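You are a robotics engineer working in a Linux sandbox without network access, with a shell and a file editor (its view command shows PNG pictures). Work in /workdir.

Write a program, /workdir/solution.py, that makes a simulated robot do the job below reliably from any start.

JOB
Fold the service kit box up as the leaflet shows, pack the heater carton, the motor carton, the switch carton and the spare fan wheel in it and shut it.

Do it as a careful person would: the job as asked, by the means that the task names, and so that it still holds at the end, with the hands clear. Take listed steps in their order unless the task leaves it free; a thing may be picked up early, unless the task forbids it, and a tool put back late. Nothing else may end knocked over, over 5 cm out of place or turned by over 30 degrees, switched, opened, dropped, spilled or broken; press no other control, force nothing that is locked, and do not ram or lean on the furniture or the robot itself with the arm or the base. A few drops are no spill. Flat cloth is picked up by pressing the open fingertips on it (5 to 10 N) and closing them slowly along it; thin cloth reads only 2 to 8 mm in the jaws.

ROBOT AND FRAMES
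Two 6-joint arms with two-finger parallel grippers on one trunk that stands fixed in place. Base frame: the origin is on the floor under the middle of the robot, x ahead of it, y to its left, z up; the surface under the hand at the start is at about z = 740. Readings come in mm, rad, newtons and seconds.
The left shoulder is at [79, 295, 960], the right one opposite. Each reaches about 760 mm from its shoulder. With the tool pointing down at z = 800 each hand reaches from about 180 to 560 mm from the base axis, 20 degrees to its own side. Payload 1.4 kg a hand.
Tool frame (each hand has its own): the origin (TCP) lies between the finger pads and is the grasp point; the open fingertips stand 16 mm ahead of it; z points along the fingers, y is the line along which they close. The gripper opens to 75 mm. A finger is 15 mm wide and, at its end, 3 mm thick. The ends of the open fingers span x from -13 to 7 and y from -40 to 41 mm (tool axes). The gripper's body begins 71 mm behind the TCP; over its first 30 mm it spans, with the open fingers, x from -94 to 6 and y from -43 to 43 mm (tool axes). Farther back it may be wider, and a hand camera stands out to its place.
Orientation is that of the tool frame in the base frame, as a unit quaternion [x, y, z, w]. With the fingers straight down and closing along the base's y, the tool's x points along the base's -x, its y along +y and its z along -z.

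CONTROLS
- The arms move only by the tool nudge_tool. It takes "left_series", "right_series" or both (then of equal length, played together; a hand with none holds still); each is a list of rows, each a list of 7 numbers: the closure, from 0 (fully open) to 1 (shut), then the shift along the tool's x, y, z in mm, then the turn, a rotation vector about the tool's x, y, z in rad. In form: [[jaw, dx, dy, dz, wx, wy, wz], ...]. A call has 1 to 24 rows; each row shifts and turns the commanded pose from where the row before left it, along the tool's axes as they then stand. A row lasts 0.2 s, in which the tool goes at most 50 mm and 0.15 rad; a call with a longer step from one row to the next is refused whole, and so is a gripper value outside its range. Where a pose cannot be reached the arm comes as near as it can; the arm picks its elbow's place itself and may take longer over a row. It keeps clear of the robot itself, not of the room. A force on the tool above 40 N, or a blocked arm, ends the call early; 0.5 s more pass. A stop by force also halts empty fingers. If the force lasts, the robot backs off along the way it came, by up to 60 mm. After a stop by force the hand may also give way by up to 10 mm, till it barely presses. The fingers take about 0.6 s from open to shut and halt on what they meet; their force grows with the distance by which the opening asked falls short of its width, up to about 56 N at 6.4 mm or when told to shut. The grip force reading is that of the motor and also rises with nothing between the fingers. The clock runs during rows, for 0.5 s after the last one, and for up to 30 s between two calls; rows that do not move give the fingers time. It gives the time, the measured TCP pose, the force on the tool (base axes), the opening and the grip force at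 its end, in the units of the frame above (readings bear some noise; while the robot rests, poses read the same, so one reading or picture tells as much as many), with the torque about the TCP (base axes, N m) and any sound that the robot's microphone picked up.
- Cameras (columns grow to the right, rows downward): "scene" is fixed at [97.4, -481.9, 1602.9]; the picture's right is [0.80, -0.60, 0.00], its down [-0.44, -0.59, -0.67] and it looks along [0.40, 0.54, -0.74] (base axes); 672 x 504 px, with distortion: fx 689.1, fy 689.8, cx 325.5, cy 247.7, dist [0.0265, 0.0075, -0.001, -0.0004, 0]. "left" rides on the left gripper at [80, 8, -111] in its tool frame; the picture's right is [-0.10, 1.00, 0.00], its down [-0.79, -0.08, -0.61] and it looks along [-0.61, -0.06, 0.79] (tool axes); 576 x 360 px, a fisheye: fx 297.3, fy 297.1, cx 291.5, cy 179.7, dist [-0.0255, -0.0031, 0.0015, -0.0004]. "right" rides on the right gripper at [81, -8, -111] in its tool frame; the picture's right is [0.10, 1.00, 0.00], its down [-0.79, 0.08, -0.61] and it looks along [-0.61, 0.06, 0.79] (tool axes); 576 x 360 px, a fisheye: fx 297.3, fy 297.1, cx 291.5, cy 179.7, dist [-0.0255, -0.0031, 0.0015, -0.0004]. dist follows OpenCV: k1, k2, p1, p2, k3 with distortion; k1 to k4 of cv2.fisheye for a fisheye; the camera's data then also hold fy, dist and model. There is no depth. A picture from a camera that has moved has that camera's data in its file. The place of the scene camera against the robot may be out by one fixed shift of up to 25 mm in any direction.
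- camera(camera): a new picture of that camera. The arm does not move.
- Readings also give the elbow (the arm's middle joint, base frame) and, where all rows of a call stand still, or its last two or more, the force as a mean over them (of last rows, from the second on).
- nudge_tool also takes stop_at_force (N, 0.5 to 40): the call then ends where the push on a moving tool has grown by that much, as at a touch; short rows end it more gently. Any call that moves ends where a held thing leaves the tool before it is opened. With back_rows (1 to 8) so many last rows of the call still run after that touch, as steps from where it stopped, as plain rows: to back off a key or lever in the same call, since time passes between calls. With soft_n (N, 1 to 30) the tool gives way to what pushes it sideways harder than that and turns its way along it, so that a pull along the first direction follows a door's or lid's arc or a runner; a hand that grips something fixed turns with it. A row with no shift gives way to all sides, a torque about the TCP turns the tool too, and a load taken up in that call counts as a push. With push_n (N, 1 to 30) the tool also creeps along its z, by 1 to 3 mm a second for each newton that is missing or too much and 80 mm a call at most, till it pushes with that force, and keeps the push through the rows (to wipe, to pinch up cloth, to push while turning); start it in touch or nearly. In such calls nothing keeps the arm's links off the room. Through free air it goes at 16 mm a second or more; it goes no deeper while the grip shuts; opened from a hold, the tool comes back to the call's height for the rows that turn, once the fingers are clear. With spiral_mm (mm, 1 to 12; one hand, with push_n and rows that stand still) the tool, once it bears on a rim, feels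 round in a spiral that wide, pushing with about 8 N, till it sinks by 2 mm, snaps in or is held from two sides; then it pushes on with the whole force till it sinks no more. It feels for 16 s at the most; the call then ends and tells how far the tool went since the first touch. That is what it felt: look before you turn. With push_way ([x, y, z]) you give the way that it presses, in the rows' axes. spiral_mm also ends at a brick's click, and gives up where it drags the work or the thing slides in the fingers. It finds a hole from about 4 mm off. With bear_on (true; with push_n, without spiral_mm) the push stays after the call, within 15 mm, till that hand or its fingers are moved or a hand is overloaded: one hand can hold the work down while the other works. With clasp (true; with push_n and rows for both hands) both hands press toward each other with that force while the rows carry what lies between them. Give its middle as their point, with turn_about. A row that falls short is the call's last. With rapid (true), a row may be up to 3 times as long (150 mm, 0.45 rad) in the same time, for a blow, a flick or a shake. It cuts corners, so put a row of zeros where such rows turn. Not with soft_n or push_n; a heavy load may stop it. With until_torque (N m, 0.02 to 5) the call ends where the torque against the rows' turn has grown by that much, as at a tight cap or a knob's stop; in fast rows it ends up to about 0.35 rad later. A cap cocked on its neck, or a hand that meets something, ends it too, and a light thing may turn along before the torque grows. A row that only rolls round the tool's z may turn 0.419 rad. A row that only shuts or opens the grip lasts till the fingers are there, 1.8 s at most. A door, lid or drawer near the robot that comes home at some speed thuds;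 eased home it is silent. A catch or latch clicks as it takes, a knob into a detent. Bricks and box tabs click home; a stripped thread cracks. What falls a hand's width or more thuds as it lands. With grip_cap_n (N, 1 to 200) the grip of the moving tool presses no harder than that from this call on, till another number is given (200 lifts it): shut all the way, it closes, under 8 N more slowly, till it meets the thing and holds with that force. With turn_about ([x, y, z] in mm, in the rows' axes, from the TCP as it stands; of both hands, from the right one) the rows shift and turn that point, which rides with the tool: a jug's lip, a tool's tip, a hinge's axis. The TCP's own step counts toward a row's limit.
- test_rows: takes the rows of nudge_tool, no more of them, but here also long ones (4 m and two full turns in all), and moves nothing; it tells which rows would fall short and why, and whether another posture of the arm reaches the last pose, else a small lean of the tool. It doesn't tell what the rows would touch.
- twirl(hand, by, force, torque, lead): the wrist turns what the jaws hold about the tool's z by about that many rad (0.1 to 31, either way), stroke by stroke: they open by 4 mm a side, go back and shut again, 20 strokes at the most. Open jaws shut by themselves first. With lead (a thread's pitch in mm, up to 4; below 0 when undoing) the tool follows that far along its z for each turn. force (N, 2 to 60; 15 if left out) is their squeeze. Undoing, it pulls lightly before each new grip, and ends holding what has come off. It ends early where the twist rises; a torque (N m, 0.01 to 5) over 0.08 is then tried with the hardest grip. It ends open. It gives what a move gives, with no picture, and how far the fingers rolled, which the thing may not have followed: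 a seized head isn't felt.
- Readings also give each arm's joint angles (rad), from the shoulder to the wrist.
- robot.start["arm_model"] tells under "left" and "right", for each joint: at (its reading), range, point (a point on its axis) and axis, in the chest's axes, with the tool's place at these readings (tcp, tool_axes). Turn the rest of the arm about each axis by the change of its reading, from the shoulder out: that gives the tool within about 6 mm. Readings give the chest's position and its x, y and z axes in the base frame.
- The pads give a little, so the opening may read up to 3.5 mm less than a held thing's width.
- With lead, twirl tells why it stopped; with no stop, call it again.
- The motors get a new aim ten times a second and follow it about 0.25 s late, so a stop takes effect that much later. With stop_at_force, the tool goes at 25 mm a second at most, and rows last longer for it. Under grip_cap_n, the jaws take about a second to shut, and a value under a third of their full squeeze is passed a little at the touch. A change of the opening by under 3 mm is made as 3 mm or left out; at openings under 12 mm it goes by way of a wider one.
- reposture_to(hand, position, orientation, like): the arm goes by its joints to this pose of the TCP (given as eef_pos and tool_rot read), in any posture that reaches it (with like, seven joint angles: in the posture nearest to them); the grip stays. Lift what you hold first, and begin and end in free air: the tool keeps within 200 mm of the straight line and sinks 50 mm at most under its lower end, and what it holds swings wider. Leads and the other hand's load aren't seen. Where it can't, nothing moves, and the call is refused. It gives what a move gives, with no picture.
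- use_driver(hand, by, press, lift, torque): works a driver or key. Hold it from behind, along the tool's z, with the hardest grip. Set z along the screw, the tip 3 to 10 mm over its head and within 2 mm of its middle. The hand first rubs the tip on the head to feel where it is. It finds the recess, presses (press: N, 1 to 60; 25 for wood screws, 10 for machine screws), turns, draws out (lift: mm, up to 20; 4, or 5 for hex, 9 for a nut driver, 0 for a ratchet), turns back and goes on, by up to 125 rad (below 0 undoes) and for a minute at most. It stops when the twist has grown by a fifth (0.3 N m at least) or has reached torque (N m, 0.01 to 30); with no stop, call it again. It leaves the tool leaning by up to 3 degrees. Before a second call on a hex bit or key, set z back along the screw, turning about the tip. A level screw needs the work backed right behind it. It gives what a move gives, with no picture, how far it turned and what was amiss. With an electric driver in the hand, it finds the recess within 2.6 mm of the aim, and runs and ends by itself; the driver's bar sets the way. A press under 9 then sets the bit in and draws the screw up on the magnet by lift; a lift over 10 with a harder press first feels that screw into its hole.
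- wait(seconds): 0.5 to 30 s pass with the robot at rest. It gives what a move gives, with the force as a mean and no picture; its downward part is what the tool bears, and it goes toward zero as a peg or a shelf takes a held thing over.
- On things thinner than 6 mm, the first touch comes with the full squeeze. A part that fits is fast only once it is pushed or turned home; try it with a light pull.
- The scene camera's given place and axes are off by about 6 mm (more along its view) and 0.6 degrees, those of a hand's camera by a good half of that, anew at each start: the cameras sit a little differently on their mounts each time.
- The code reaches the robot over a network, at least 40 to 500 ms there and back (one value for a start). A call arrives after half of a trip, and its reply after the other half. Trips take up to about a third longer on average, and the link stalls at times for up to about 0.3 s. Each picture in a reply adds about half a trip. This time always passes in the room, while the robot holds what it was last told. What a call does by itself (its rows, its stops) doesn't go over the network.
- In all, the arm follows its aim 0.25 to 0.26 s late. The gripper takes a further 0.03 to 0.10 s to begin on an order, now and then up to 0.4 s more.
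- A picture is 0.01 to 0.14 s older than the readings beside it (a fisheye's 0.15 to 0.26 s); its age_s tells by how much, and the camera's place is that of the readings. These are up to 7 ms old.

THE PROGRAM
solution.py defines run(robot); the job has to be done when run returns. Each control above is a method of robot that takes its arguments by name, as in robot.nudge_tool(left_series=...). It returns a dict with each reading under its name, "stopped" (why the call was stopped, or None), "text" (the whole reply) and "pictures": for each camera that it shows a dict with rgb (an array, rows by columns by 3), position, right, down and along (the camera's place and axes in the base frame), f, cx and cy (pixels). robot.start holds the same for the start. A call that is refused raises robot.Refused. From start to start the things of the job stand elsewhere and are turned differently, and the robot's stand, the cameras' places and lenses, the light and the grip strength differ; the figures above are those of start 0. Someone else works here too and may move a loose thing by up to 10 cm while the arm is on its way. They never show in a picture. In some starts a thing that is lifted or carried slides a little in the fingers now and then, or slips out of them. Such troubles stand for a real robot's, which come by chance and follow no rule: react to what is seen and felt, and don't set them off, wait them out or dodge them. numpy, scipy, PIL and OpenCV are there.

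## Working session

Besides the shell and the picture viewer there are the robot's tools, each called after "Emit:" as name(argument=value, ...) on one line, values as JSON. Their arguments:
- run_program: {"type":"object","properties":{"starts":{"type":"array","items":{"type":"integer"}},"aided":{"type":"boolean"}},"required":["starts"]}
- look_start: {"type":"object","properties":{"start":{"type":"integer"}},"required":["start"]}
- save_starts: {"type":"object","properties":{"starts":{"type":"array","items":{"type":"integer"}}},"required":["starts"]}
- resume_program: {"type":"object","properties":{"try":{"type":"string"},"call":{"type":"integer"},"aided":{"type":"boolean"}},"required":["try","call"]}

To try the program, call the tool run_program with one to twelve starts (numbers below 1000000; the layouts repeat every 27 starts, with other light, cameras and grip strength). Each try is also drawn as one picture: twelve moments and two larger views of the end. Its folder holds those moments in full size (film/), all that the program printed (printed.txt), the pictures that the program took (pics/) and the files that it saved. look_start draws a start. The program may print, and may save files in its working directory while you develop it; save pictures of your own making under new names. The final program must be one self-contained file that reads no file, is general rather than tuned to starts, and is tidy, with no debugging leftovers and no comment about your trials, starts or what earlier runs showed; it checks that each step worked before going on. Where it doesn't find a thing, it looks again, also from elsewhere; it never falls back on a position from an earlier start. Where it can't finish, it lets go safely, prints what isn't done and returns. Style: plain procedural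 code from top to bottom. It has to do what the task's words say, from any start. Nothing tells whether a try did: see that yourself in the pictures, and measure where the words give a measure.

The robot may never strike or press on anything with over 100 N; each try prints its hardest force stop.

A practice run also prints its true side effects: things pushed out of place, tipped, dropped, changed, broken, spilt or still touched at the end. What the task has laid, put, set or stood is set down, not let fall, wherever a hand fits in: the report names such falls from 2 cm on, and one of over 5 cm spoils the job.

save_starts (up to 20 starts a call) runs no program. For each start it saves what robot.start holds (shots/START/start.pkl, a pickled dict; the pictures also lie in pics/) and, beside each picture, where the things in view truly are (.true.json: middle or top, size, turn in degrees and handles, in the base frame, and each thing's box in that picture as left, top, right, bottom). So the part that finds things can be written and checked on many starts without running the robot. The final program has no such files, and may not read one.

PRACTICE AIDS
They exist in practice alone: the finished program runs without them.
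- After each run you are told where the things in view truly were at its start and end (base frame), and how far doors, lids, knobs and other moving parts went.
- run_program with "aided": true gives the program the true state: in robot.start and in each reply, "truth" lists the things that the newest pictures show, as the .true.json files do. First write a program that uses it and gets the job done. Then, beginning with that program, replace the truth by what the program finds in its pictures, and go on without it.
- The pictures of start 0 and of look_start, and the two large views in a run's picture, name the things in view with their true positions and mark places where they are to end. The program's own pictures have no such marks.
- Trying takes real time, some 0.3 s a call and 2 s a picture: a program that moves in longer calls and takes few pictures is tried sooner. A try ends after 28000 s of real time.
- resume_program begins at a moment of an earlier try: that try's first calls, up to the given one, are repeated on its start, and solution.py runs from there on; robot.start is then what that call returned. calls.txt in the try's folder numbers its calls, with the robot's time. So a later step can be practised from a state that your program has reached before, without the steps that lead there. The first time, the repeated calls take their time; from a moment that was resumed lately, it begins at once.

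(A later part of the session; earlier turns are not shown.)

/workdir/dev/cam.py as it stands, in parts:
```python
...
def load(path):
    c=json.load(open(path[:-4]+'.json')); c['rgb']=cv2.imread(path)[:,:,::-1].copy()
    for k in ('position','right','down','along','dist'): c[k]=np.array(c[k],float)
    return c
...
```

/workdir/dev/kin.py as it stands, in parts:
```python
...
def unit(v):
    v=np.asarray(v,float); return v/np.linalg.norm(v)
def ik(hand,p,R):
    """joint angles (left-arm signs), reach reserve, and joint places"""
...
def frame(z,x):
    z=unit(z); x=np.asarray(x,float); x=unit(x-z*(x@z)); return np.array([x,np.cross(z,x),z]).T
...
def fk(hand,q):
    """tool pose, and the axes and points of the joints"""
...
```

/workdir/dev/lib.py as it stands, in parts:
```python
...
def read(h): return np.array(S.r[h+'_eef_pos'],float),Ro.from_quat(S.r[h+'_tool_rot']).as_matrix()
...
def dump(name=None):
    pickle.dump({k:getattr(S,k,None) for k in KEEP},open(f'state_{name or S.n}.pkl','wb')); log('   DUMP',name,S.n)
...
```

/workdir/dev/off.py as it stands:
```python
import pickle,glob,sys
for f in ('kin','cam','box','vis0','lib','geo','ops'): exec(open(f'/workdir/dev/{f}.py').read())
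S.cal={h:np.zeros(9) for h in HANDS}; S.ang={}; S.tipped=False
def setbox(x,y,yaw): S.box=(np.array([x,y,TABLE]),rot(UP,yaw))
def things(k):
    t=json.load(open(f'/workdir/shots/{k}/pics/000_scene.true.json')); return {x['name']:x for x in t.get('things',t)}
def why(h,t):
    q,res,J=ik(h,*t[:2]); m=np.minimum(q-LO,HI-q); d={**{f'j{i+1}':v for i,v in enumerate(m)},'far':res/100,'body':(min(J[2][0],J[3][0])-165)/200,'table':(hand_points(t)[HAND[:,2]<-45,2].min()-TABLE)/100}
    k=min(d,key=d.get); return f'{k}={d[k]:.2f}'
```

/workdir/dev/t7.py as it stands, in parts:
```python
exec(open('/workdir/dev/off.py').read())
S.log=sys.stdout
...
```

```bash
cd /workdir; cat dev/ops.py; echo ------; cat dev/e1.py; echo -----; cat dev/e2.py
```

```text
import itertools
TRUE={'sideR':'right side','sideL':'left side','flap':'lid flap','wingR':'right lid wing','wingL':'left lid wing','fearR':'right front ear','fearL':'left front ear','bearR':'right back ear','bearL':'left back ear','front':'front wall','top':'wall top','inner':'inner wall','back':'back wall','lid':'lid'}
def tang(n): return S.truth[TRUE[n]]['now']
def btip(p,R,w=None,F=None): return inbox(np.asarray(p,float)-16*R[:,2],R,w,F)
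def scoop_pose(name,at,R0,a,tilt,w,P=0,dz=0,wc=None,share=0):
    c,ax,out,L=hinge(name); A=np.array([*at,3.+dz+6*abs(R0[2,0])])-out*a; T=rot(ax,tilt); R=T@R0
    return inbox(A+T@out*w/2-16*R[:,2],R,w if wc is None else wc,P*unit(-UP+.45*R[:,2]*(tilt>10)),A+T@out*w*share)
def push_pose(name,at,R0,phi,lam,s,Fr=0,Ft=0,off=(0,0),w=30):
    """the outer finger's tip `s` past the panel's edge"""
    c,ax,out,L=hinge(name); T=rot(ax,phi); Q=rot(ax,-lam); R=Q@R0
    p=np.array([*at,1.5])+T@(out*L-UP*1.5)-s*rot(ax,max(phi,90-lam))@out+out*off[0]+UP*off[1]
    return inbox(p-Q@out*w/2-16*R[:,2],R,w,-T@out*Fr+T@UP*Ft,p)
def upright(name,lean,flip):
    c,ax,out,L=hinge(name); return rot(out,lean)@frame(-UP,flip*ax)
def truebox():
    b=S.truth.get('service kit box')
    if b and not S.tipped: S.box=(np.array([b['centre'][0]+2,b['centre'][1]+.8,TABLE]),rot(UP,b['yaw']))
    for n,y in (('back wall',69),('lid',118)):
        if S.tipped and n in S.truth:
            t=S.truth[n]; B=rot(UP,np.degrees(np.arctan2(t['axis'][1],t['axis'][0]))); S.box=(np.array([t['pivot'][0]+2,t['pivot'][1]+.8,TABLE])-B@[0,y,0],B)
    S.ang.update({n:tang(n) for n in TRUE if TRUE[n] in S.truth})
def go_home(h):
    if np.linalg.norm(S.want[h][0]-home(h)[0])>15: swing('home',**{h:home(h)})
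def other(h): return HANDS[h=='left']
def press_pose(h,at,shape,P=0,dz=0,F=0):
    o,B=S.box; p=o+B@at; R=pointing(h,p,*shape); return tip(p+UP*(dz+4*np.hypot(*R[:2,2])),R,0,P*unit(-UP+.2*R[:,2])+F if P else None)
def holds(h,spots,P=20,skip=('floor',)):
    """spots: (place, penalty)"""
    opts=ranked([(h,[press_pose(h,np.array(at),(l,s,r),P),press_pose(h,np.array(at),(l,s,r),dz=70)],pen+(l+abs(s))/900,(np.array(at),(l,s,r),P)) for at,pen in spots for l in (10,25,40) for s in (-40,-20,0,20,40) for r in (0,-55,55,-105,105)])
    return [o for o in opts if card_gap(hand_points(o[2][0]),S.ang,skip)>8]
def hold(h,at,shape,P=20):
    swing('over',**{h:press_pose(h,at,shape,dz=75)}); move('near',**{h:press_pose(h,at,shape,dz=12)})
    move('hold',step=5,**{h:[press_pose(h,at,shape),press_pose(h,at,shape,P)]})
def retract(h,dz=70,w=None):
    p,R=S.want[h][:2]; move('up',step=15,**{h:[way(p,R,w),way(p+UP*dz,R)]})
def scoops(name,spots,hands=HANDS):
    L=hinge(name)[3]; opts=[]
    for h,at,l,f,top in itertools.product(hands,spots,range(-30,31,6),(1,-1),(48,42,36)):
        ways=[scoop_pose(name,at,upright(name,l,f),*x) for x in ((10,-3,L+17,0,60),(0,-3,L,20),(0,top,L,16))]
        opts.append((h,ways,abs(l)/400+(48-top)/120,(at,l,f,top)))
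    return [o for o in ranked(opts)[:60] if min(card_gap(hand_points(t)[HAND[:,2]<-25],S.ang,(name,)) for t in o[2])>6]
def tilt_now(h,name):
    c,ax,out,L=hinge(name); y=S.box[1].T@now(h)[1][:,1]; y*=np.sign(y@out); return np.degrees(np.arctan2(y[2],y@out))
def ratchet(h,name,at,lean,flip,top,goal=55,high=0):
    c,ax,out,L=hinge(name); R0=upright(name,lean,flip); P=lambda *x,**k:scoop_pose(name,at,R0,*x,**k); S.show=(h,)
    swing('over',**{h:P(10,0,L+17,0,70+high)})
    if high: move('down',step=10,**{h:[P(40,0,L+17,0,high+20),P(18,0,L+17,0,high/2),P(10,0,L+17,0,12)]})
    for k in range(8):
        f=S.ang.get(name,0); w=L*np.cos(np.radians(f+3))+3*np.sin(np.radians(f)); t=top
        if f>goal: break
        log('  stroke',round(f),round(t))
        move('down',step=5,**{h:[P(8,-3,w+17,0,8),P(8,-3,w+17),P(8,-3,w+17,20,share=.35)]})
        if f<10:
            wc=L-6; move('close',step=2,grip_cap_n=200,**{h:[P(8-k*2,-3,L+8-k*2,20,wc=L+9-k*3,share=.35) for k in range(5)]})
        else:
            wc=0; move('close',step=4,grip_cap_n=15,**{h:[P(2,-3,w+2,19,wc=0,share=.2)]*6}); w=opening(h)
        move('tilt',step=4,turn=.045,**{h:[P(0,6,w,20,wc=wc),P(0,t*.55,w,19,wc=wc),P(0,t,w,16,wc=wc)]}); pic(h); status(''); w=opening(h)
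        e=min(L+17,w+45)
        move('ease',step=8,turn=.07,**{h:[P(0,t-20,w,8,wc=wc),P(0,t-20,w,2,wc=w+4),P(5,t-22,e,0,6),P(8,0,e,0,14)]}); pic(h); truebox(); status('')
    retract(h,65)
def fork_pose(name,at,R0,phi,r,t,w,F=0,psi=0,wc=None,centred=False,dz=0):
    """the outer finger's tip on the panel's outer face at radius r"""
    c,ax,out,L=hinge(name); Q=rot(ax,phi); T=rot(ax,t); R=T@R0
    b=np.array([*at,1.5])+Q@(out*r-UP*1.5*(not centred))+T@UP*6*abs(R0[2,0])+UP*dz
    return inbox(b-T@out*w/2*(not centred)-16*R[:,2],R,w if wc is None else wc,rot(ax,-psi)@-UP*F,b)
def landing(name,far):
    L=hinge(name)[3]; r=L-14; f=np.radians(far); d=np.array([L+12+r*np.cos(f)+1.5*np.sin(f),r*np.sin(f)-1.5*np.cos(f)-1.5])
    return r,np.degrees(np.arctan2(d[1],d[0])),np.hypot(*d)
def forks(name,spots,far,hands=HANDS):
    opts=[]; r,t,w=landing(name,far)
    for h,at,l,f in itertools.product(hands,spots,range(-30,31,6),(1,-1)):
        P=lambda *x,**k:fork_pose(name,at,upright(name,l,f),*x,**k)
        opts.append((h,[P(75,r,-8,40,centred=True,dz=40),P(75,r,-8,40,3,centred=True),P(130,r,40,3,13,18),P(far,r,t,w,20,5)],abs(l)/300,(at,l,f)))
    return [o for o in ranked(opts)[:60] if min(card_gap(hand_points(t)[HAND[:,2]<-25],S.ang,(name,)) for t in o[2])>6]
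def overfold(h,name,at,lean,flip,far):
    R0=upright(name,lean,flip); P=lambda *x,**k:fork_pose(name,at,R0,*x,**k); S.show=(h,); L=hinge(name)[3]
    f=S.ang[name]; r,t,w=landing(name,far); t0=max(f-90,-8)
    swing('over',**{h:P(f,r+4,t0,40,centred=True,dz=45)})
    move('down',step=12,**{h:P(f,r+4,t0,40,centred=True,dz=-7)})
    move('pinch',step=4,grip_cap_n=200,**{h:[P(f,r,t0,20,centred=True),P(f,r,t0,8,centred=True),P(90+t0,r,t0,0,centred=True),P(90+t0,r,t0,0,4,centred=True)]})
    move('tilt',step=5,turn=.06,**{h:[P(90+x,r,x,3,p,psi,wc=0) for x,p,psi in ((10,6,0),(22,9,5),(33,12,12),(40,13,18))]}); pic(h); status('')
    move('lay',step=4,turn=.05,**{h:[P(130+(far-130)*k,r,40+(t-40)*k,3+(w-3)*k,13+7*k,18-13*k) for k in (.25,.5,.75,1,1)]}); pic(h); status('')
    Q=lambda *x:scoop_pose(name,at,R0,L+12,*x)
    move('ease',step=6,turn=.07,**{h:[Q(t,w+8,20),Q(t,w+20,18),Q(12,62,14),Q(5,75,10),Q(5,75,0),Q(0,75,0,L+25)]}); pic(h); truebox(); status('')
def finger_points():
    Z=np.arange(16,-50,-2.); zs=[-50,-40,-30,-20,-10,0,8,16]
    T=np.interp(Z,zs,[24,20,16,11.5,7.5,5.6,4.2,2.8]); X=np.interp(Z,zs,[-54,-45,-38,-31,-25,-19,-13,-5])
    return np.array([(x,s*t*k,z-16) for z,t,x0 in zip(Z,T,X) for x,k in ((5,1),(x0/2,1),(x0,.7)) for s in (1,-1)])
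FINGER=finger_points()
def torque(name,deg):
    poly=np.array(PANELS[name][3]); ax=np.array(PANELS[name][2]); length=np.ptp(poly@ax)
    return .0023*length*np.radians(min(deg,.35*deg+10.4))
def push_way(name,ang,q,R,Fn=0,gap=0,Fx=0,shape=FINGER):
    """shut fingertips against the outer face of a panel at the blank's point q"""
    Rn,tn=poses(ang)[name]; P=np.array([*q,0.])+shape@R.T@Rn
    on=polydist(P[:,:2],PANELS[name][3])<.5; P=P[on]; i=P[:,2].argmax(); off=P[i,2]
    at=tn+Rn@(P[i]-UP*off); c=tn+Rn@np.array([*q,-off-gap])
    return inbox(c-16*R[:,2],R,0,Rn[:,2]*Fn+Fx,at)
def lifted(t,dz): return way(t[0]+UP*dz,t[1],t[2])
def ear_ways(name,R,far):
    s=1 if name[-1]=='R' else -1; side='side'+name[-1]; q=(s*106.5,(65.5+42)*(1 if name[0]=='b' else -1)); f=S.ang.get(name,0); sg=S.ang[side]
    A=lambda th:{**S.ang,name:th,side:sg+np.interp(th,[0,30,90,150],[0,6,0,-6])}
    first=push_way(name,{**S.ang},q,R,gap=10)
    arc=[push_way(name,A(th),q,R,torque(name,th)/.042) for th in np.linspace(f,far,int((far-f)/15)+2)]
    back=[push_way(name,A(th),q,R,0,g) for th,g in ((far-25,0),(far-50,2),(80,8))]
    return [lifted(first,75),first],arc,back+[lifted(back[-1],70)]
SHAPES=[(l,s,r) for l in (0,12,24) for s in (-15,0,15) for r in (0,-50,50,-100,100)]
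def shaped(h,q,shape): o,B=S.box; return B.T@pointing(h,o+B@q,*shape)
def ear_options(name,h,far):
    c=np.array([86.5*(1 if name[-1]=='R' else -1),65.5*(1 if name[0]=='b' else -1),0]); opts=[]
    for shape in SHAPES:
        R=shaped(h,c,shape); a,b,d=ear_ways(name,R,far)
        opts.append((h,[a[0],b[0],b[len(b)//2],b[-1]],(shape[0]+abs(shape[1]))/200+.15*(1-R[:,0]@[-np.sign(c[0])*.2,-np.sign(c[1]),0]),R))
    return ranked(opts)
def settle(h,t,tol=2.5,n=3):
    shift=np.zeros(3)
    for i in range(n):
        e=t[0]-now(h)[0]
        if np.linalg.norm(e)<tol: break
        shift+=e; move('settle',step=5,**{h:way(t[0]+shift,*t[1:])})
def trace(tag,h,ways,per=1,gain=.8,pics=(),**kw):
    shift=np.zeros(3)
    for i in range(0,len(ways),per):
        part=ways[i:i+per]; move(tag,**{h:[way(t[0]+shift,*t[1:]) for t in part]},**kw)
        e=part[-1][0]-now(h)[0]; shift=shift+gain*e; shift*=min(1,30/np.linalg.norm(shift))
        log('        | err',np.round(-S.box[1].T@e).astype(int).tolist(),'shift',np.round(S.box[1].T@shift).astype(int).tolist())
        if pics: pic(h); status('')
    return shift
def fold_ear(h,name,R,far):
    a,b,d=ear_ways(name,R,far); S.show=HANDS
    swing('over',**{h:a[0]}); move('down',step=15,**{h:a[1]}); S.show=(h,)
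    k=len(b)*6//10; move('arc',step=8,**{h:b[:k]}); pic(h); status('')
    move("arc",step=8,**{h:b[k:]}); pic(h); status('')
    move('back',step=15,**{h:d}); pic(h); truebox(); status('')

def fold_ways(name,at,R,far):
    c,ax,out,L=hinge(name); r=L-18; q=(np.array([*at,0])+out*r)[:2]; f=S.ang[name]; A=lambda th:{**S.ang,name:th}
    first=push_way(name,A(f),q,R,gap=12)
    arc=[push_way(name,A(th),q,R,torque(name,th)/np.interp(th,[90,115],[L,r])*850*min(1,(th-f)/(th-.65*(th-16)))) for th in np.linspace(f,far,int((far-f)/12)+2)]
    rest=.65*(far-16); back=[push_way(name,A(far+(rest-far)*k),q,R,torque(name,far)/r*1000*max(0,.8-k),g) for k,g in ((.33,0),(.66,2),(1,10))]
    return [lifted(first,70),first],arc,back+[lifted(back[-1],60)]
def fold_options(name,spots,far,hands=HANDS):
    opts=[]; out=hinge(name)[2]
    for h,at,shape in itertools.product(hands,spots,SHAPES):
        R=shaped(h,np.array([*at,0]),shape); a,b,d=fold_ways(name,at,R,far)
        opts.append((h,[a[0],b[0],b[len(b)//2],b[-1]],(shape[0]+abs(shape[1]))/200+.1*(1+R[:,0]@out),(at,R)))
    return ranked(opts)
def fold(h,name,at,R,far):
    a,b,d=fold_ways(name,at,R,far); S.show=HANDS
    swing('over',**{h:a[0]}); move('down',step=15,**{h:a[1]}); S.show=(h,)
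    trace('arc',h,b+b[-1:],per=2 if len(b)%2 else 2,step=8,pics=True)
    move('back',step=12,**{h:d}); pic(h); truebox(); status('')
def roll_ways(R0,x):
    ax=-EX; out=-EY; ways=[]; f=S.ang['inner']+S.ang['top']
    for t1,t2,t3,rho,tilt,w in ((0,0,f,34,45,0),(15,7,f+16,29,45,0),(35,10,50,24,45,0),(55,11,52,22,45,0),(73,11,54,22,45,14),(84,12,60,24,38,46),(86,12,74,31,26,-5),(87,12,86,37,14,-3)):
        ang={**S.ang,'front':t1,'top':t2,'inner':t3}; T=rot(ax,-tilt); R=T@R0
        shape=FINGER*[1,1,1] if w>=0 else np.c_[FINGER[:,0],np.where(FINGER[:,1]*(R0[:,1]@out)>0,0,FINGER[:,1]),FINGER[:,2]]
        t=push_way('inner',ang,(x,-125-rho),R,min(torque('front',t1)/(rho+7+49*np.cos(np.radians(t2+t3)))*1000 if t2+t3<80 else 99,torque('inner',t3)*.45/rho*1000),shape=shape); o,B=S.box
        a=B.T@(t[0]-o)+16*R[:,2]; F=B.T@t[3]
        if w<0: w=(a[1]+70.5-w)/np.cos(np.radians(tilt)); F[1]=max(F[1],0)+2
        ways.append(inbox(a+T@out*w/2-16*R[:,2],R,w,F,a))
    first=way(ways[0][0]+S.box[1]@[0,-18,0],*ways[0][1:3])
    return [lifted(first,60),first],ways
def roll_options(hands=HANDS,xs=(0,)):
    opts=[]
    for h,l,f,x in itertools.product(hands,range(-24,25,8),(1,-1),xs):
        R0=upright('inner',l,f); a,b=roll_ways(R0,x); opts.append((h,[a[1],b[3],b[6],b[-1]],abs(l)/200+abs(x)/1000,(R0,x)))
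    return ranked(opts)
def roll(h,R0,x):
    a,b=roll_ways(R0,x); S.show=HANDS
    swing('over',**{h:a[0]}); move('down',step=8,**{h:a[1]}); S.show=(h,)
    trace('roll',h,b,step=6,turn=.08,grip_cap_n=200,pics=True,gain=.7)
def straddle(R0,x,t2,beta,rho,F,gap=1,tilt=0,wc=None):
    b=np.radians(beta); T=rot(-EX,-tilt); R=T@R0
    a=np.array([x,-69+7*np.sin(np.radians(t2))+rho*np.cos(b)+1.5*np.sin(b),50.5+7*np.cos(np.radians(t2))-rho*np.sin(b)+1.5*np.cos(b)])
    w=(a[1]+70.5+gap)/np.cos(np.radians(tilt))
    return inbox(a-T@EY*w/2-16*R[:,2],R,w if wc is None else wc,-UP*F,a)
def nudge_side(h,name):
    s=1 if name[-1]=='R' else -1; opts=[]; q=(s*(86.5+32),-35)
    for shape in SHAPES:
        R=shaped(h,np.array([*q,0]),shape); P=lambda th,*x:push_way(name,{**S.ang,name:th},q,R,*x)
        first=P(S.ang[name],0,12); opts.append((h,[lifted(first,70),first,P(92,3),P(78,0,12),lifted(P(78,0,12),70)],(shape[0]+abs(shape[1]))/200,0))
    return ranked(opts)
def nudge(h,w):
    swing('over',**{h:w[0]}); move('nudge',step=10,**{h:w[1:3]+w[2:3]}); pic(h); status(''); move('back',step=15,**{h:w[3:]}); pic(h); truebox(); status('')
def heel(x,sx,lam,z,w,F=0):
    R=rot(EY,-sx*lam+1e-9)@frame(-UP,EX*sx); a=np.array([x,-65.,z]); c=a+R@[-90,0,-87]
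    return inbox(a-16*R[:,2],R,w,-UP*F,c)
def carry(h,o1,yaw1):
    o,B=S.box; p,R=now(h); d=(yaw1-np.degrees(np.arctan2(B[1,0],B[0,0]))+180)%360-180; o1=np.array([*o1,TABLE])
    at=lambda k,dz:way(o+(o1-o)*k+rot(UP,d*k+1e-9)@(p-o)+UP*dz,rot(UP,d*k+1e-9)@R,0)
    move('carry',step=12,**{h:[at(k,2) for k in np.linspace(0,1,5)]+[at(1,0)]*2})
def lid_holds():
    return sorted(sum([holds(h,[((x,y,3),0.02*(y<118)) for x in (-55,0,55) for y in ((135,165,200) if S.tipped else (30,95,135,200))],skip=('floor','lid','back')) for h in HANDS],[]),key=lambda o:-o[0])

def box_pose(): o,B=S.box; return np.array([o[0],o[1],np.degrees(np.arctan2(B[1,0],B[0,0]))%360])
def placed(pose): return np.array([pose[0],pose[1],TABLE]),rot(UP,pose[2]+1e-9)
def tip_way(pose,x,R0,a,w,P=0,back=0):
    o,B=placed(pose); c=np.array([x,69,1.5]); T=rot(-EX,a+1e-9); R=B@T@R0
    return way(o+B@(c+T@[0,-134.5,24])-(16+back)*R[:,2],R,w,-UP*P,o+B@c)
def tip_options(h,stations):
    opts=[]
    for x,l,f in itertools.product((-55,0,55),range(-40,41,8),(1,-1)):
        R0=upright('inner',l,f); ways=[tip_way(stations[0][0],x,R0,stations[0][1],30,0,60)]+[tip_way(p,x,R0,a,9,8) for p,a in stations]
        if card_gap(hand_points(tip_way(stations[0][0],x,R0,stations[0][1],30)),S.ang,('front','top','inner','fearR','fearL'))>8: opts.append((h,ways,abs(l)/1000,(x,R0)))
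    return ranked(opts,-.1)
def tip_tray(h,stations):
    o=tip_options(h,stations)[0]; x,R0=o[3]; log('tip',round(o[0],2),x); P=lambda st,*a:tip_way(st[0],x,R0,st[1],*a); S.show=(h,); first=stations[0]; last=stations[-1]
    swing('over',**{h:P(first,36,0,60)}); move('down',step=12,**{h:P(first,36)}); move('grip',**{h:[P(first,0)]*3})
    for (p0,a0),(p1,a1) in zip(stations,stations[1:]):
        move('tip',step=12,turn=.09,**{h:[P((p0+(p1-p0)*k,a0+(a1-a0)*k),0,8*min(1,(a0+(a1-a0)*k)/30)) for k in np.linspace(0,1,5)[1:]]}); pic(h); status('')
    move('free',step=12,**{h:[P(last,0),P(last,20),P(last,36)]}); move('out',step=12,**{h:P(last,36,0,60)}); pic(h); status('')
def iron_ways(name,at,side,roll,far=178,most=32):
    c,ax,out,L=hinge(name); f=S.ang[name]
    def P(th,k=0,gap=0,E=0):
        R=rot(ax,np.interp(th,[70,110,150],[-5,most/3,most] if abs(roll)<50 else [10,most*.6,most])+1e-9)@rot(out,side+1e-9)@rot(UP,roll+1e-9)@frame(-UP,out)
        r=np.interp(th,[70,150,178],[15,17,23]); N=torque(name,th)*1000/np.interp(th,[140,165],[L,r])*min(1,(th-f)/(th-.6*(th-14)))
        return push_way(name,{**S.ang,'back':E,'lid':0,name:th},(np.array([*at,0])+out*r)[:2],R,N*k,gap)
    E=S.ang['back']; first=P(f,0,12,E); last=P(95,0,14,8)
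    return [lifted(first,65),first,P(f,0,0,E*.7),P(f,0,0,E*.35),P(f)],[P(th,1) for th in np.linspace(f,far,9)],[P(155,.5),P(135,.3,1),P(115,.1,4),last,lifted(last,60)]
def iron_options(name,spots,hands=HANDS):
    opts=[]
    for h,at,side,(roll,most) in itertools.product(hands,spots,(-20,-10,0,10,20),[(r,m) for r in (-30,0,30) for m in (32,24)]+[(r,m) for r in (-105,-90,90,105) for m in (50,44)]):
        a,b,d=iron_ways(name,at,side,roll,most=most); opts.append((h,[a[0],b[0],b[5],b[-1]],abs(side)/200+(abs(roll)/300+(32-most)/150 if abs(roll)<50 else .03+(50-most)/150),(at,side,roll,178,most)))
    return [o for o in ranked(opts)[:40] if min(card_gap(hand_points(t),S.ang,(name,'lid')) for t in o[2])>5 and min(hand_points(t)[HAND[:,2]<-45,2].min() for t in o[2])>TABLE+8]
def iron(h,name,*shape):
    a,b,d=iron_ways(name,*shape); S.show=HANDS
    swing('over',**{h:a[0]}); move('down',step=12,**{h:a[1:]}); S.show=(h,); pic(h); status('')
    for part in (b[:3],b[3:5],b[5:7],b[7:]+b[-1:]): move('iron',step=8,turn=.08,**{h:part}); pic(h); status('')
    move('back',step=12,**{h:d}); pic(h); truebox(); status('')
def tray_grip(h,x,R0,a):
    P=lambda *k:tip_way(box_pose(),x,R0,a,*k); S.show=(h,)
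    swing('over',**{h:P(36,0,60)}); move('down',step=12,**{h:P(36)}); move('grip',grip_cap_n=22,**{h:[P(0)]*6})
def tray_move(h,x,R0,start,end,P=0):
    (p0,a0),(p1,a1)=start,end; S.show=(h,)
    move('tip',step=12,turn=.09,**{h:[tip_way(p0+(p1-p0)*k,x,R0,a0+(a1-a0)*k,0,3) for k in np.linspace(0,1,5)[1:]]+[tip_way(p1,x,R0,a1,0,P)]*2}); S.box=placed(p1); S.ang['back']=a1
def tray_free(h,x,R0,a):
    P=lambda *k:tip_way(box_pose(),x,R0,a,*k)
    move('free',step=12,**{h:[P(0),P(20),P(36)]}); move('out',step=12,**{h:P(36,0,60)})
def twist_way(name,at,R0,th,w,P=0,r=22,back=0):
    c,ax,out,L=hinge(name); c=np.array([*at,1.5]); T=rot(ax,th-90+1e-9); R=T@R0
    return inbox(c+T@UP*r-(16+back)*R[:,2],R,w,-UP*P,c)
def twist_options(name,spots,hands=HANDS):
    opts=[]
    for h,at,l,f,far in itertools.product(hands,spots,range(-24,25,8),(1,-1),(155,148,140)):
        P=lambda *a,**k:twist_way(name,at,upright(name,l,f),*a,**k)
        opts.append((h,[P(80,40,back=60),P(80,40),P(120,3,4),P(far,3,4)],abs(l)/200+(155-far)/60,(at,upright(name,l,f),far)))
    return [o for o in ranked(opts)[:60] if min(card_gap(hand_points(t),S.ang,(name,'lid','back','flap')) for t in o[2])>-1]
def twist(h,name,at,R0,far):
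    P=lambda *a,**k:twist_way(name,at,R0,*a,**k); S.show=(h,); f=S.ang[name]
    swing('over',**{h:P(f+8,40,back=60)}); move('down',step=12,**{h:P(f+8,40)}); move('grip',grip_cap_n=25,**{h:[P(f+8,0)]*5})
    move('twist',step=12,turn=.09,**{h:[P(105,0,4),P(130,0,5),P(far,0,6),P(far,0,6)]}); pic(h); status('')
    move('back',step=12,turn=.1,**{h:[P(130,0,4),P(90,0,2),P(90,34),P(90,34)]}); move('out',step=12,**{h:P(90,34,back=60)}); pic(h); truebox(); status('')
def lid_way(be,ga,s,lean,side,roll,N=0,gap=0,x=0):
    R=rot(EX,-lean+1e-9)@rot(EY,side+1e-9)@rot(UP,roll+1e-9)@frame(-UP,EX)
    return push_way('lid',{**S.ang,'back':be,'lid':ga},(x,118+s),R,N,gap)
def lid_ways(*shape):
    E,ga=S.ang['back'],S.ang['lid']; P=lambda *a,**k:lid_way(*a[:4],*shape,*a[4:],**k); t=P(E,ga,121,52,0,0); t=way(t[0]+UP*max(0,TABLE+6-(t[0]+16*t[1][:,2])[2]),*t[1:3]); first=way(t[0]+S.box[1]@[0,22,2],*t[1:3])
    return [lifted(first,70),first,t],[P(E+8,ga,114,52,1),P(28,5,108,48,1),P(48,10,102,38,1),P(65,18,98,28,1),P(76,20,70,24,2),P(88,25,48,22,3)],[P(90,35,44,18,3.5),P(90,45,44,15,4),P(90,55,46,12,4.5),P(90,65,52,8,4.5),P(90,73,62,4,4.5),P(90,82,75,0,4.5),P(90,90,90,0,8)]
def lid_options(h):
    opts=[]
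    for side,roll in itertools.product((-20,-10,0,10,20),(0,180)):
        a,b,c=lid_ways(side,roll); opts.append((h,[a[0],a[1],b[1],b[-1],c[2],c[-1]],abs(side)/200,(side,roll)))
    return ranked(opts)
def stop_options(h):
    opts=[]
    for lean,side,roll in itertools.product((25,35),(-20,0,20),(0,180,90)):
        R=rot(EX,lean)@rot(EY,side+1e-9)@rot(UP,roll+1e-9)@frame(-UP,EX); P=lambda y,z,F=0:btip([0,-76-y,2+z],R,0,-UP*F)
        opts.append((h,[P(12,80),P(12,10),P(0,0,8)],abs(side)/200+(35-lean)/300,0))
    return ranked(opts)
def lid_load(b,g,s,bmax,shape,lean,extra=0,gap=0):
    tl=.377*np.radians(g-.62*max(0,g-15)+4); tb=.39*np.radians(b-.62*max(0,bmax-15)+(4 if b>=bmax else -3))
    N=tl/s*1000; T=(tb*1000-N*(s+49*np.cos(np.radians(g))))/(49*max(.3,np.sin(np.radians(g)))); T=np.clip(T,-.5*N,.5*N)
    R=rot(EX,-lean+1e-9)@rot(EY,shape[0]+1e-9)@rot(UP,shape[1]+1e-9)@frame(-UP,EX)
    return push_way('lid',{**S.ang,'back':b,'lid':g},(0,118+s),R,N+extra,gap,rot(EX,b+g)@EY*T)
def rim_options(h,P=15):
    opts=[]
    for lean,side,roll in itertools.product((28,36),(-20,0,20),(0,180)):
        R=rot(EX,lean)@rot(EY,side+1e-9)@rot(UP,roll+1e-9)@frame(-UP,EX); W=lambda z,F=0:btip([0,-66,54+z],R,0,unit([0,.15,-1])*F)
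        opts.append((h,[W(60),W(8),W(0),W(0,P)],abs(side)/200+(36-lean)/300,0))
    return ranked(opts)
def fork_way(shape,w,back=0,dy=0,dz=0):
    lean,side,flip=shape; R=rot(EX,lean)@rot(EY,side+1e-9)@frame(-UP,EX*flip); c=np.array([0,-64.5+dy,38.+dz])
    return btip(c-back*R[:,2],R,w)
def fork_options(h):
    return ranked([(h,[fork_way(sh,45,70),fork_way(sh,45),fork_way(sh,21)],abs(sh[1])/200,sh) for sh in itertools.product((30,),(-20,-10,0,10,20),(1,-1))])
def homed():
    for h in HANDS: S.want[h]=home(h); S.cmd[h]=command(h,home(h)); S.jaw[h]=0.
SP={'wingL':[(-82,196),(-82,210)],'wingR':[(82,196),(82,210)],'flap':[(0,246),(35,246),(-35,246)]}
def flap_way(at,R0,b,g,th,w,back=0,F=None):
    Rn,tn=poses({'back':b,'lid':g,'flap':th})['flap']; R=Rn@rot(EX,-90)@R0
    return inbox(tn+Rn@[at[0],246+22,1.5]-(16+back)*R[:,2],R,w,F)
def wall_way(pose,name,y,R0,w,back=0,dz=0):
    o,B=placed(pose); c,ax,out,L=hinge(name); T=rot(ax,S.ang[name]-90+1e-9); R=B@R0
    return way(o+B@(c+[0,y,0]+T@UP*(L-20))+UP*dz-(16+back)*R[:,2],R,w)
def shift_box(goal):
    start=box_pose(); goal=np.array(goal,float); goal[2]=start[2]+(goal[2]-start[2]+180)%360-180; opts=[]
    for h,name,y,l,f in itertools.product(HANDS,('sideL','sideR'),(-20,20),(-20,0,20),(1,-1)):
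        R0=upright(name,l,f); opts.append((h,[wall_way(start,name,y,R0,30,60),wall_way(start,name,y,R0,30),wall_way(goal,name,y,R0,30),wall_way(goal,name,y,R0,30,60)],abs(l)/300,(name,y,R0)))
    _,h,W,d=choose(ranked(opts)); S.show=(h,); log('shift',h,d[:2])
    swing('over',**{h:W[0]}); move('down',step=12,**{h:W[1]}); move('grip',grip_cap_n=200,**{h:[way(*W[1][:2],0)]*3})
    move('carry',step=12,turn=.08,**{h:[wall_way(start+(goal-start)*k,*d,0,0,3) for k in np.linspace(0,1,5)]+[way(*W[2][:2],0)]*2})
    move('free',step=12,**{h:[W[2]]*2+[W[3]]}); S.box=placed(goal); return h
------
def run(robot):
    begin(robot,STATE); F,K='left','right'; S.dirty={K}; resync(K)
    for n in ('bearR','bearL'):
        w,k=pair(sorted(sum([ear_options(n,h,172) for h in HANDS],[]),key=lambda o:-o[0]),lid_holds()); hold(k[1],*k[3]); fold_ear(w[1],n,w[3],172); retract(k[1],90); go_home(F); go_home(K); pic('scene'); truebox(); status('')
    dump('ears')
    k=choose([k for k in holds(F,[((0,-25,3),0),((0,-10,3),.05)]) if (S.box[1].T@k[2][0][1])[1,2]>.35 and abs((S.box[1].T@k[2][0][1])[0,2])<.25]); hold(F,*k[3]); S.show=(K,)
    sh=(10,0); a,b,c=lid_ways(*sh)
    swing('over',**{K:a[0]}); move('down',step=8,**{K:a[1]}); move('under',step=5,**{K:a[2]}); pic(K); status('')
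    W=[lid_load(*x[:3],0,sh,x[3]) for x in ((14,8,114,52),(30,12,110,48),(48,15,106,40),(65,20,100,34),(78,22,95,30))]
    for t in (W[:3],W[3:]): move('raise',step=10,**{K:t}); pic(K); status('')
    first=way(*lid_load(38,11,108,0,sh,42,0,25)[:3]); move('back',step=12,**{K:[way(*t[:3]) for t in W[-2:1:-1]]+[first]})
    retract(F,90); pic('scene'); truebox(); status('')
    k=choose(fork_options(F)); fs=k[3]; S.show=(F,); swing('over',**{F:k[2][0]}); move('fork',step=10,**{F:k[2][1]}); trace('fork',F,[k[2][2]]*2,step=8); pic(F); status(''); pic('scene'); truebox(); log(fs); dump('fork'); S.show=(K,)
    W=[lid_load(*x[:3],90,sh,*x[3:]) for x in ((52,13,108,38),(65,22,106,28),(78,34,104,20),(88,48,102,14,2),(88,60,100,10,4),(86,70,100,8,5),(86,78,100,6,5),(86,82,100,4,5),(88,88,100,4,4),(90,91,100,4,6))]
    for i,t in enumerate(W):
        move('shut',step=8,**{K:[t]*2}); pic('scene'); status('')
        if 4<=i<=7:
            p,R,w=S.want[F][:3]; move('wiggle',step=12,**{F:[way(p+S.box[1][:,0]*d,R,w) for d in (12,-12,12,-12,0)]}); pic('scene'); status('')
        if i==7: dump('in'); S.show=HANDS; move('out',step=8,**{F:[fork_way(fs,24,22),fork_way(fs,24,70)]}); S.show=(K,)
    move('press',step=6,**{K:[lid_load(90,91,100,90,sh,4,12)]*4}); pic('scene'); status(''); dump('shut'); S.show=HANDS
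    retract(K,30); wait(2); pic('scene'); status('')
-----
import re
def run(robot):
    begin(robot,STATE); h='right'; p0,R0=S.cmd[h]; out=[]
    for y in (-330,-250,-170,-90,-10,70):
      for z in (760,860):
        for lean,side,roll in ((0,0,0),(0,0,80),(0,0,-80),(30,0,0),(30,0,80),(10,35,0),(10,-35,0)):
            p=np.array([400,y,z]); R=pointing(h,[250,y,z],lean,side,roll); rows=[[0,*(R0.T@(p-p0)),*Ro.from_matrix(R0.T@R).as_rotvec()]]+[[0,*(R.T@[-15,0,0]),0,0,0]]*22
            r=robot.test_rows(right_series=[[float(x) for x in w] for w in rows]); out.append((p,R,r['text']))
    pickle.dump(out,open('probe.pkl','wb'))
```

```bash
cd /workdir; cat > dev/t8.py <<'E'
exec(open('/workdir/dev/off.py').read())
D=pickle.load(open('runs/072_start5/probe.pkl','rb'))
import collections
for d in D[:6]: print(len(d[2]),d[4][:400].replace('\n',' | ')); print()
c=collections.Counter(re.sub(r'[\d.]+','#',d[4])[:200].replace('\n','|') for d in D)
for k,v in c.most_common(8): print(v,k)
sb=[float(re.search(r'short by ([\d.]+) mm',d[4])[1]) for d in D if 'short by' in d[4]]
print(np.histogram(sb,bins=np.arange(0,18,1))[0])
E
python3 dev/t8.py
```

```text
22 right hand would fall short: row 14, 15, 16, 17, 18, 19, 20, 21, 22, 23 (row 14: the arm would meet the other arm; short by 11.0 mm and 0.0 rad; another posture of the arm reaches the last pose)

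22 right hand would fall short: row 20, 21, 22, 23 (row 20: the arm would meet the other arm; short by 5.0 mm and 0.0 rad; another posture of the arm reaches the last pose)

22 right hand would fall short: row 16, 17, 18, 19, 20, 21, 22, 23 (row 16: the arm would meet the other arm; short by 13.0 mm and 0.0 rad; another posture of the arm reaches the last pose)

22 right hand would fall short: row 19, 20, 21, 22, 23 (row 19: the arm would meet the other arm; short by 11.0 mm and 0.0 rad; another posture of the arm reaches the last pose)

22 right hand would fall short: row 16, 17, 18, 19, 20, 21, 22, 23 (row 16: the arm would meet the other arm; short by 9.0 mm and 0.0 rad; another posture of the arm reaches the last pose)

21 every row is in reach

239 every row is in reach
59 right hand would fall short: row #, #, #, # (row #: the arm would meet the other arm; short by # mm and # rad; another posture of the arm reaches the last pose)
59 right hand would fall short: row #, #, #, #, #, #, #, # (row #: the arm would meet the other arm; short by # mm and # rad; another posture of the arm reaches the last pose)
56 right hand would fall short: row #, #, #, #, #, # (row #: the arm would meet the other arm; short by # mm and # rad; another posture of the arm reaches the last pose)
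49 right hand would fall short: row #, #, #, #, # (row #: the arm would meet the other arm; short by # mm and # rad; another posture of the arm reaches the last pose)
47 right hand would fall short: row #, #, #, #, #, #, #, #, # (row #: the arm would meet the other arm; short by # mm and # rad; another posture of the arm reaches the last pose)
45 right hand would fall short: row #, #, #, #, #, #, # (row #: the arm would meet the other arm; short by # mm and # rad; another posture of the arm reaches the last pose)
41 right hand would fall short: row #, # (row #: the arm would meet the other arm; short by # mm and # rad; another posture of the arm reaches the last pose)
[ 0  0  0  0 33 53 54 62 37 49 44 46 39 43 38 40 81]
```

```bash
cd /workdir; cat > dev/t8.py <<'E'
exec(open('/workdir/dev/off.py').read())
D=pickle.load(open('runs/072_start5/probe.pkl','rb'))
def links(h,p,R):
    q,_,J=ik(h,p,R); _,_,ax,_=fk(h,q); a=ax[1]; m=np.diag([1,1,1.])
    F=[(J[2],frame(J[2]-J[1],np.cross(a,J[2]-J[1]))),(J[3],frame(J[3]-J[2],np.cross(a,J[3]-J[2]))),(J[3],frame(R[:,2],-ax[4])),(p,R)]
    return np.array([f[0] for f in F]),np.array([f[1] for f in F])
B=[];Fr=[]
for a,Ra,ps,Rb,t in D:
    if 'left hand' in t: continue
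    m=re.search(r'row (\d+): the arm would meet the other arm; short by ([\d.]+) mm and ([\d.]+)',t)
    if m and int(m[1])>=4 and float(m[2])<15.5:
        k=int(m[1])-2; p=ps[k]+unit(ps[k-1]-ps[k])*float(m[2]); B.append((*links('left',a,Ra),*links('right',p,Rb)))
    elif 'every row' in t:
        Fr.append((*links('left',a,Ra),*links('right',ps[-1],Rb)))
print(len(B),len(Fr))
A=[np.array(x) for x in zip(*(B+Fr))]; nb=len(B)
sp=[(0,0,0,z,40) for z in (-200,-150,-100,-50,0)]+[(1,0,0,-40,35),(1,0,0,0,35),(1,30,0,0,30),(1,-30,0,0,30),(2,0,0,30,35),(2,0,0,60,35)]+[(3,-44,0,-110,40),(3,-44,25,-85,35),(3,-44,-25,-85,35),(3,-75,25,-85,25),(3,-75,-25,-85,25),(3,-15,25,-85,25),(3,-15,-25,-85,25),(3,-25,0,-45,30),(3,-8,0,-10,18),(3,0,0,8,10),(3,88,0,-120,30),(3,40,0,-120,20)]
sp=np.array(sp,float); L=sp[:,0].astype(int); x0=sp[:,1:].copy()
def ev(x,L,beta):
    cl=A[0][:,L]+np.einsum('nkij,kj->nki',A[1][:,L],x[:,:3]); cr=A[2][:,L]+np.einsum('nkij,kj->nki',A[3][:,L],x[:,:3])
    d=cl[:,:,None]-cr[:,None]; n=np.linalg.norm(d,axis=3); g=n-x[:,3][:,None]-x[:,3][None]
    mn=g.min((1,2)); w=np.exp(-(g-mn[:,None,None])/beta); w/=w.sum((1,2))[:,None,None]; u=d/n[...,None]*w[...,None]
    J=np.zeros((len(g),len(x),4)); J[:,:,:3]=np.einsum('nki,nkij->nkj',u.sum(2),A[1][:,L])-np.einsum('nki,nkij->nkj',u.sum(1),A[3][:,L]); J[:,:,3]=-w.sum(1)-w.sum(2)
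    return mn,J.reshape(len(g),-1),w
x=x0.copy()
for it in range(120):
    r,J,w=ev(x,L,max(.3,6*.95**it)); act=np.r_[np.ones(nb),r[nb:]<0]; W=act/(1+(r/max(2,15*.96**it))**2)
    x=x-.6*np.linalg.solve(J.T@(J*W[:,None])+np.eye(x.size)*.5,J.T@(W*r)+.003*(x-x0).ravel()).reshape(-1,4)
r,J,w=ev(x,L,.1); print(np.percentile(r[:nb],[0,1,5,25,50,75,95,99,100]).round(1),np.sort(r[nb:])[:8].round(1))
for l,s,n in zip(L,x,(w[:nb].sum((0,1))+w[:nb].sum((0,2)))): print(l,s.round(0),round(n))
pickle.dump((L,x),open('dev/sph.pkl','wb'))
E
python3 dev/t8.py
```

```text
535 239
[-18.7 -11.8  -6.2  -1.8   0.2   2.4   9.5  17.2  22.6] [-7.9 -6.5 -5.5 -3.  -2.6 -1.8 -1.7 -1.6]
0 [  -5.    8. -210.   36.] 3
0 [ -22.  -10. -150.   26.] 2
0 [-12.  -1. -95.  25.] 2
0 [ -9.  -5. -25.  43.] 11
0 [ 9. -3. 29. 42.] 53
1 [ -8.   0. -69.  48.] 54
1 [-0.  1. -7. 33.] 49
1 [ 36. -16.  10.  17.] 11
1 [-71.  -1.   1.  34.] 521
2 [-10.   2.   7.  30.] 56
2 [ 9. 10. 63. -0.] 6
3 [ -34.  -18. -108.    4.] 10
3 [-81.  67. -62.   8.] 55
3 [-54. -60. -79.   7.] 12
3 [-91.  26. -70.   9.] 47
3 [-100.  -41.  -68.    6.] 33
3 [ -2.  69. -73.   5.] 32
3 [ -6. -37. -94.   5.] 13
3 [-50.  -1. -42.   5.] 11
3 [-12.  26. -12.   2.] 4
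3 [-11.  12.  16.   8.] 5
3 [  94.   -2. -124.    9.] 61
3 [  41.    2. -116.    8.] 19
```

```bash
cd /workdir; cat >> dev/t8.py <<'E'
best=None
rng=np.random.default_rng(0)
for trial in range(6):
    sp=[(0,0,0,z,30) for z in (-200,-140,-80,-30)]+[(1,i*20,j*20,-74,22) for i in(-1,1) for j in(-1,1)]+[(1,xx,j*15,k*15,20) for xx in(-80,-40,25) for j in(-1,1) for k in(-1,1)]+[(2,0,0,20,30),(2,0,0,50,30)]+[(3,-44,0,-120,33)]+[(3,xx,j*40,-80,10) for xx in(-88,-44,0) for j in(-1,1)]+[(3,-45,0,-45,12),(3,-8,0,-10,10),(3,0,0,12,8),(3,92,-12,-122,14),(3,92,12,-122,14),(3,75,0,-100,10),(3,40,0,-120,10)]
    sp=np.array(sp,float); L=sp[:,0].astype(int); x0=sp[:,1:].copy(); x=x0+rng.normal(0,4,x0.shape)*[1,1,1,0]
    for it in range(90):
        r,J,w=ev(x,L,max(.2,3*.95**it)); act=np.r_[np.ones(nb),r[nb:]<0]; W=act/(1+(r/max(1.5,15*.95**it))**2)
        x=x-.6*np.linalg.solve(J.T@(J*W[:,None])+np.eye(x.size)*.3,J.T@(W*r)+.003*(x-x0).ravel()).reshape(-1,4); x[:,3]=np.maximum(x[:,3],4)
    r,J,w=ev(x,L,.1); print(np.percentile(r[:nb],[0,1,5,25,50,75,95,99,100]).round(1),np.sort(r[nb:])[:4].round(1)); sc=np.mean(abs(r[:nb]))
    if best is None or sc<best[0]: best=(sc,x,w)
sc,x,w=best
for l,s,n in zip(L,x,(w[:nb].sum((0,1))+w[:nb].sum((0,2)))): print(l,s.round(0),round(n))
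pickle.dump((L,x),open('dev/sph.pkl','wb'))
E
python3 dev/t8.py | tail -43
```

```text
3 [  41.    2. -116.    8.] 19
[-12.6  -6.9  -3.8  -0.9  -0.    1.5   8.5  17.2  25.2] [-5.9 -4.9 -4.6 -4.1]
[-14.5  -9.5  -5.7  -1.2  -0.    1.1   8.3  20.   30.8] [-16.1  -6.9  -5.   -2.6]
[-13.5  -8.4  -5.1  -1.    0.    1.2   7.8  14.2  33. ] [-8.2 -6.3 -6.3 -5.1]
[-17.9  -8.6  -5.3  -1.2  -0.    1.    6.2  14.8  25.8] [-7.8 -4.8 -3.5 -3.3]
[-14.1 -11.5  -4.1  -1.    0.    1.    7.9  15.7  22.2] [-5.  -4.9 -4.8 -4.3]
[-12.7  -7.6  -4.3  -1.   -0.    1.2   9.2  17.   25.4] [-13.3  -8.5  -4.3  -2.6]
0 [  -1.   -1. -200.   29.] 0
0 [  -1.    8. -159.   31.] 5
0 [ -2.  -0. -82.  26.] 1
0 [-10.   2. -32.  43.] 5
1 [ -8. -19. -69.  35.] 42
1 [ -3.  16. -72.  35.] 9
1 [  6. -16. -66.  34.] 10
1 [ 14.  11. -61.  35.] 12
1 [-79. -20. -17.  17.] 101
1 [-83. -22.  18.  12.] 138
1 [-70.   3. -22.  26.] 62
1 [-74.   7.   8.  23.] 159
1 [-44. -33. -27.   4.] 22
1 [-43. -30.  28.   6.] 30
1 [-47.   6. -23.  27.] 16
1 [-43.   9.  12.  20.] 31
1 [ 21. -14. -22.  14.] 1
1 [ 19. -33.  13.   6.] 10
1 [  4.  27. -38.  19.] 32
1 [33. 15. 44.  4.] 10
2 [ 2.  1.  8. 31.] 55
2 [20.  9. 73.  4.] 8
3 [ -59.    6. -110.    4.] 7
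3 [-94. -53. -66.   6.] 39
3 [-94.  28. -78.  10.] 66
3 [-38. -37. -64.   5.] 10
3 [-63.  65. -55.  10.] 50
3 [  3. -52. -75.   7.] 12
3 [  5.  63. -65.   4.] 17
3 [-60.  -5. -24.   4.] 7
3 [-15.  12. -18.   4.] 10
3 [11. 10.  9.  8.] 9
3 [  96.  -10. -115.    4.] 19
3 [  92.    8. -132.    6.] 40
3 [ 84.  -2. -96.   4.] 16
3 [  45.  -10. -118.    4.] 8
```

```bash
cd /workdir; cat > dev/t9.py <<'E'
src=open('/workdir/dev/t8.py').read(); exec(src[:src.index('x=x0.copy()')])
sp=[(0,0,0,z,30) for z in (-200,-140,-80)]+[(1,0,j*17,-68,36) for j in(-1,1)]+[(1,-80,j*14,k*16,20) for j in(-1,1) for k in(-1,1)]+[(1,-42,0,-5,34),(2,0,0,8,32),(2,0,0,60,20)]+[(3,xx,j*52,-72,12) for xx in(-88,-44,0) for j in(-1,1)]+[(3,-45,0,-35,14),(3,-10,0,-12,14),(3,3,0,10,13),(3,92,0,-126,12),(3,84,0,-100,8),(3,45,0,-118,10)]
sp=np.array(sp,float); L=sp[:,0].astype(int); x0=sp[:,1:].copy(); x=x0.copy()
r,J,w=ev(x,L,.1); print(np.percentile(r[:nb],[0,1,5,25,50,75,95,99,100]).round(1))
for it in range(60):
    r,J,w=ev(x,L,max(.2,2*.95**it)); act=np.r_[np.ones(nb),r[nb:]<0]; W=act/(1+(r/8)**2)*np.where(r>0,4,1)
    x=x-.6*np.linalg.solve(J.T@(J*W[:,None])+np.eye(x.size)*.5,J.T@(W*r)+.3*(x-x0).ravel()).reshape(-1,4); x[:,3]=np.maximum(x[:,3],6)
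r,J,w=ev(x,L,.1); print(np.percentile(r[:nb],[0,1,5,25,50,75,95,99,100]).round(1))
print([(int(l),*map(int,s.round())) for l,s in zip(L,x)])
E
python3 dev/t9.py
```

```text
535 239
[-27.6 -21.3 -15.   -8.5  -5.   -1.9   8.4  17.   20.7]
[-19.7 -11.7  -8.   -4.3  -1.6   0.3   4.   13.7  17.9]
[(0, 0, 0, -200, 30), (0, 0, 10, -144, 27), (0, -3, 0, -80, 24), (1, 1, -5, -68, 45), (1, -3, 4, -65, 47), (1, -75, -8, -16, 26), (1, -85, -13, 19, 13), (1, -85, 19, -15, 15), (1, -81, 13, 14, 17), (1, -50, 0, -2, 32), (2, -3, 2, 4, 35), (2, 3, 5, 65, 6), (3, -95, -51, -61, 12), (3, -95, 54, -68, 11), (3, -49, -46, -70, 6), (3, -52, 59, -50, 11), (3, -9, -64, -65, 6), (3, -3, 65, -65, 7), (3, -53, 8, -38, 8), (3, -4, 2, -10, 6), (3, 12, 12, 8, 6), (3, 93, 1, -127, 9), (3, 87, -3, -104, 6), (3, 32, -1, -117, 8)]
```

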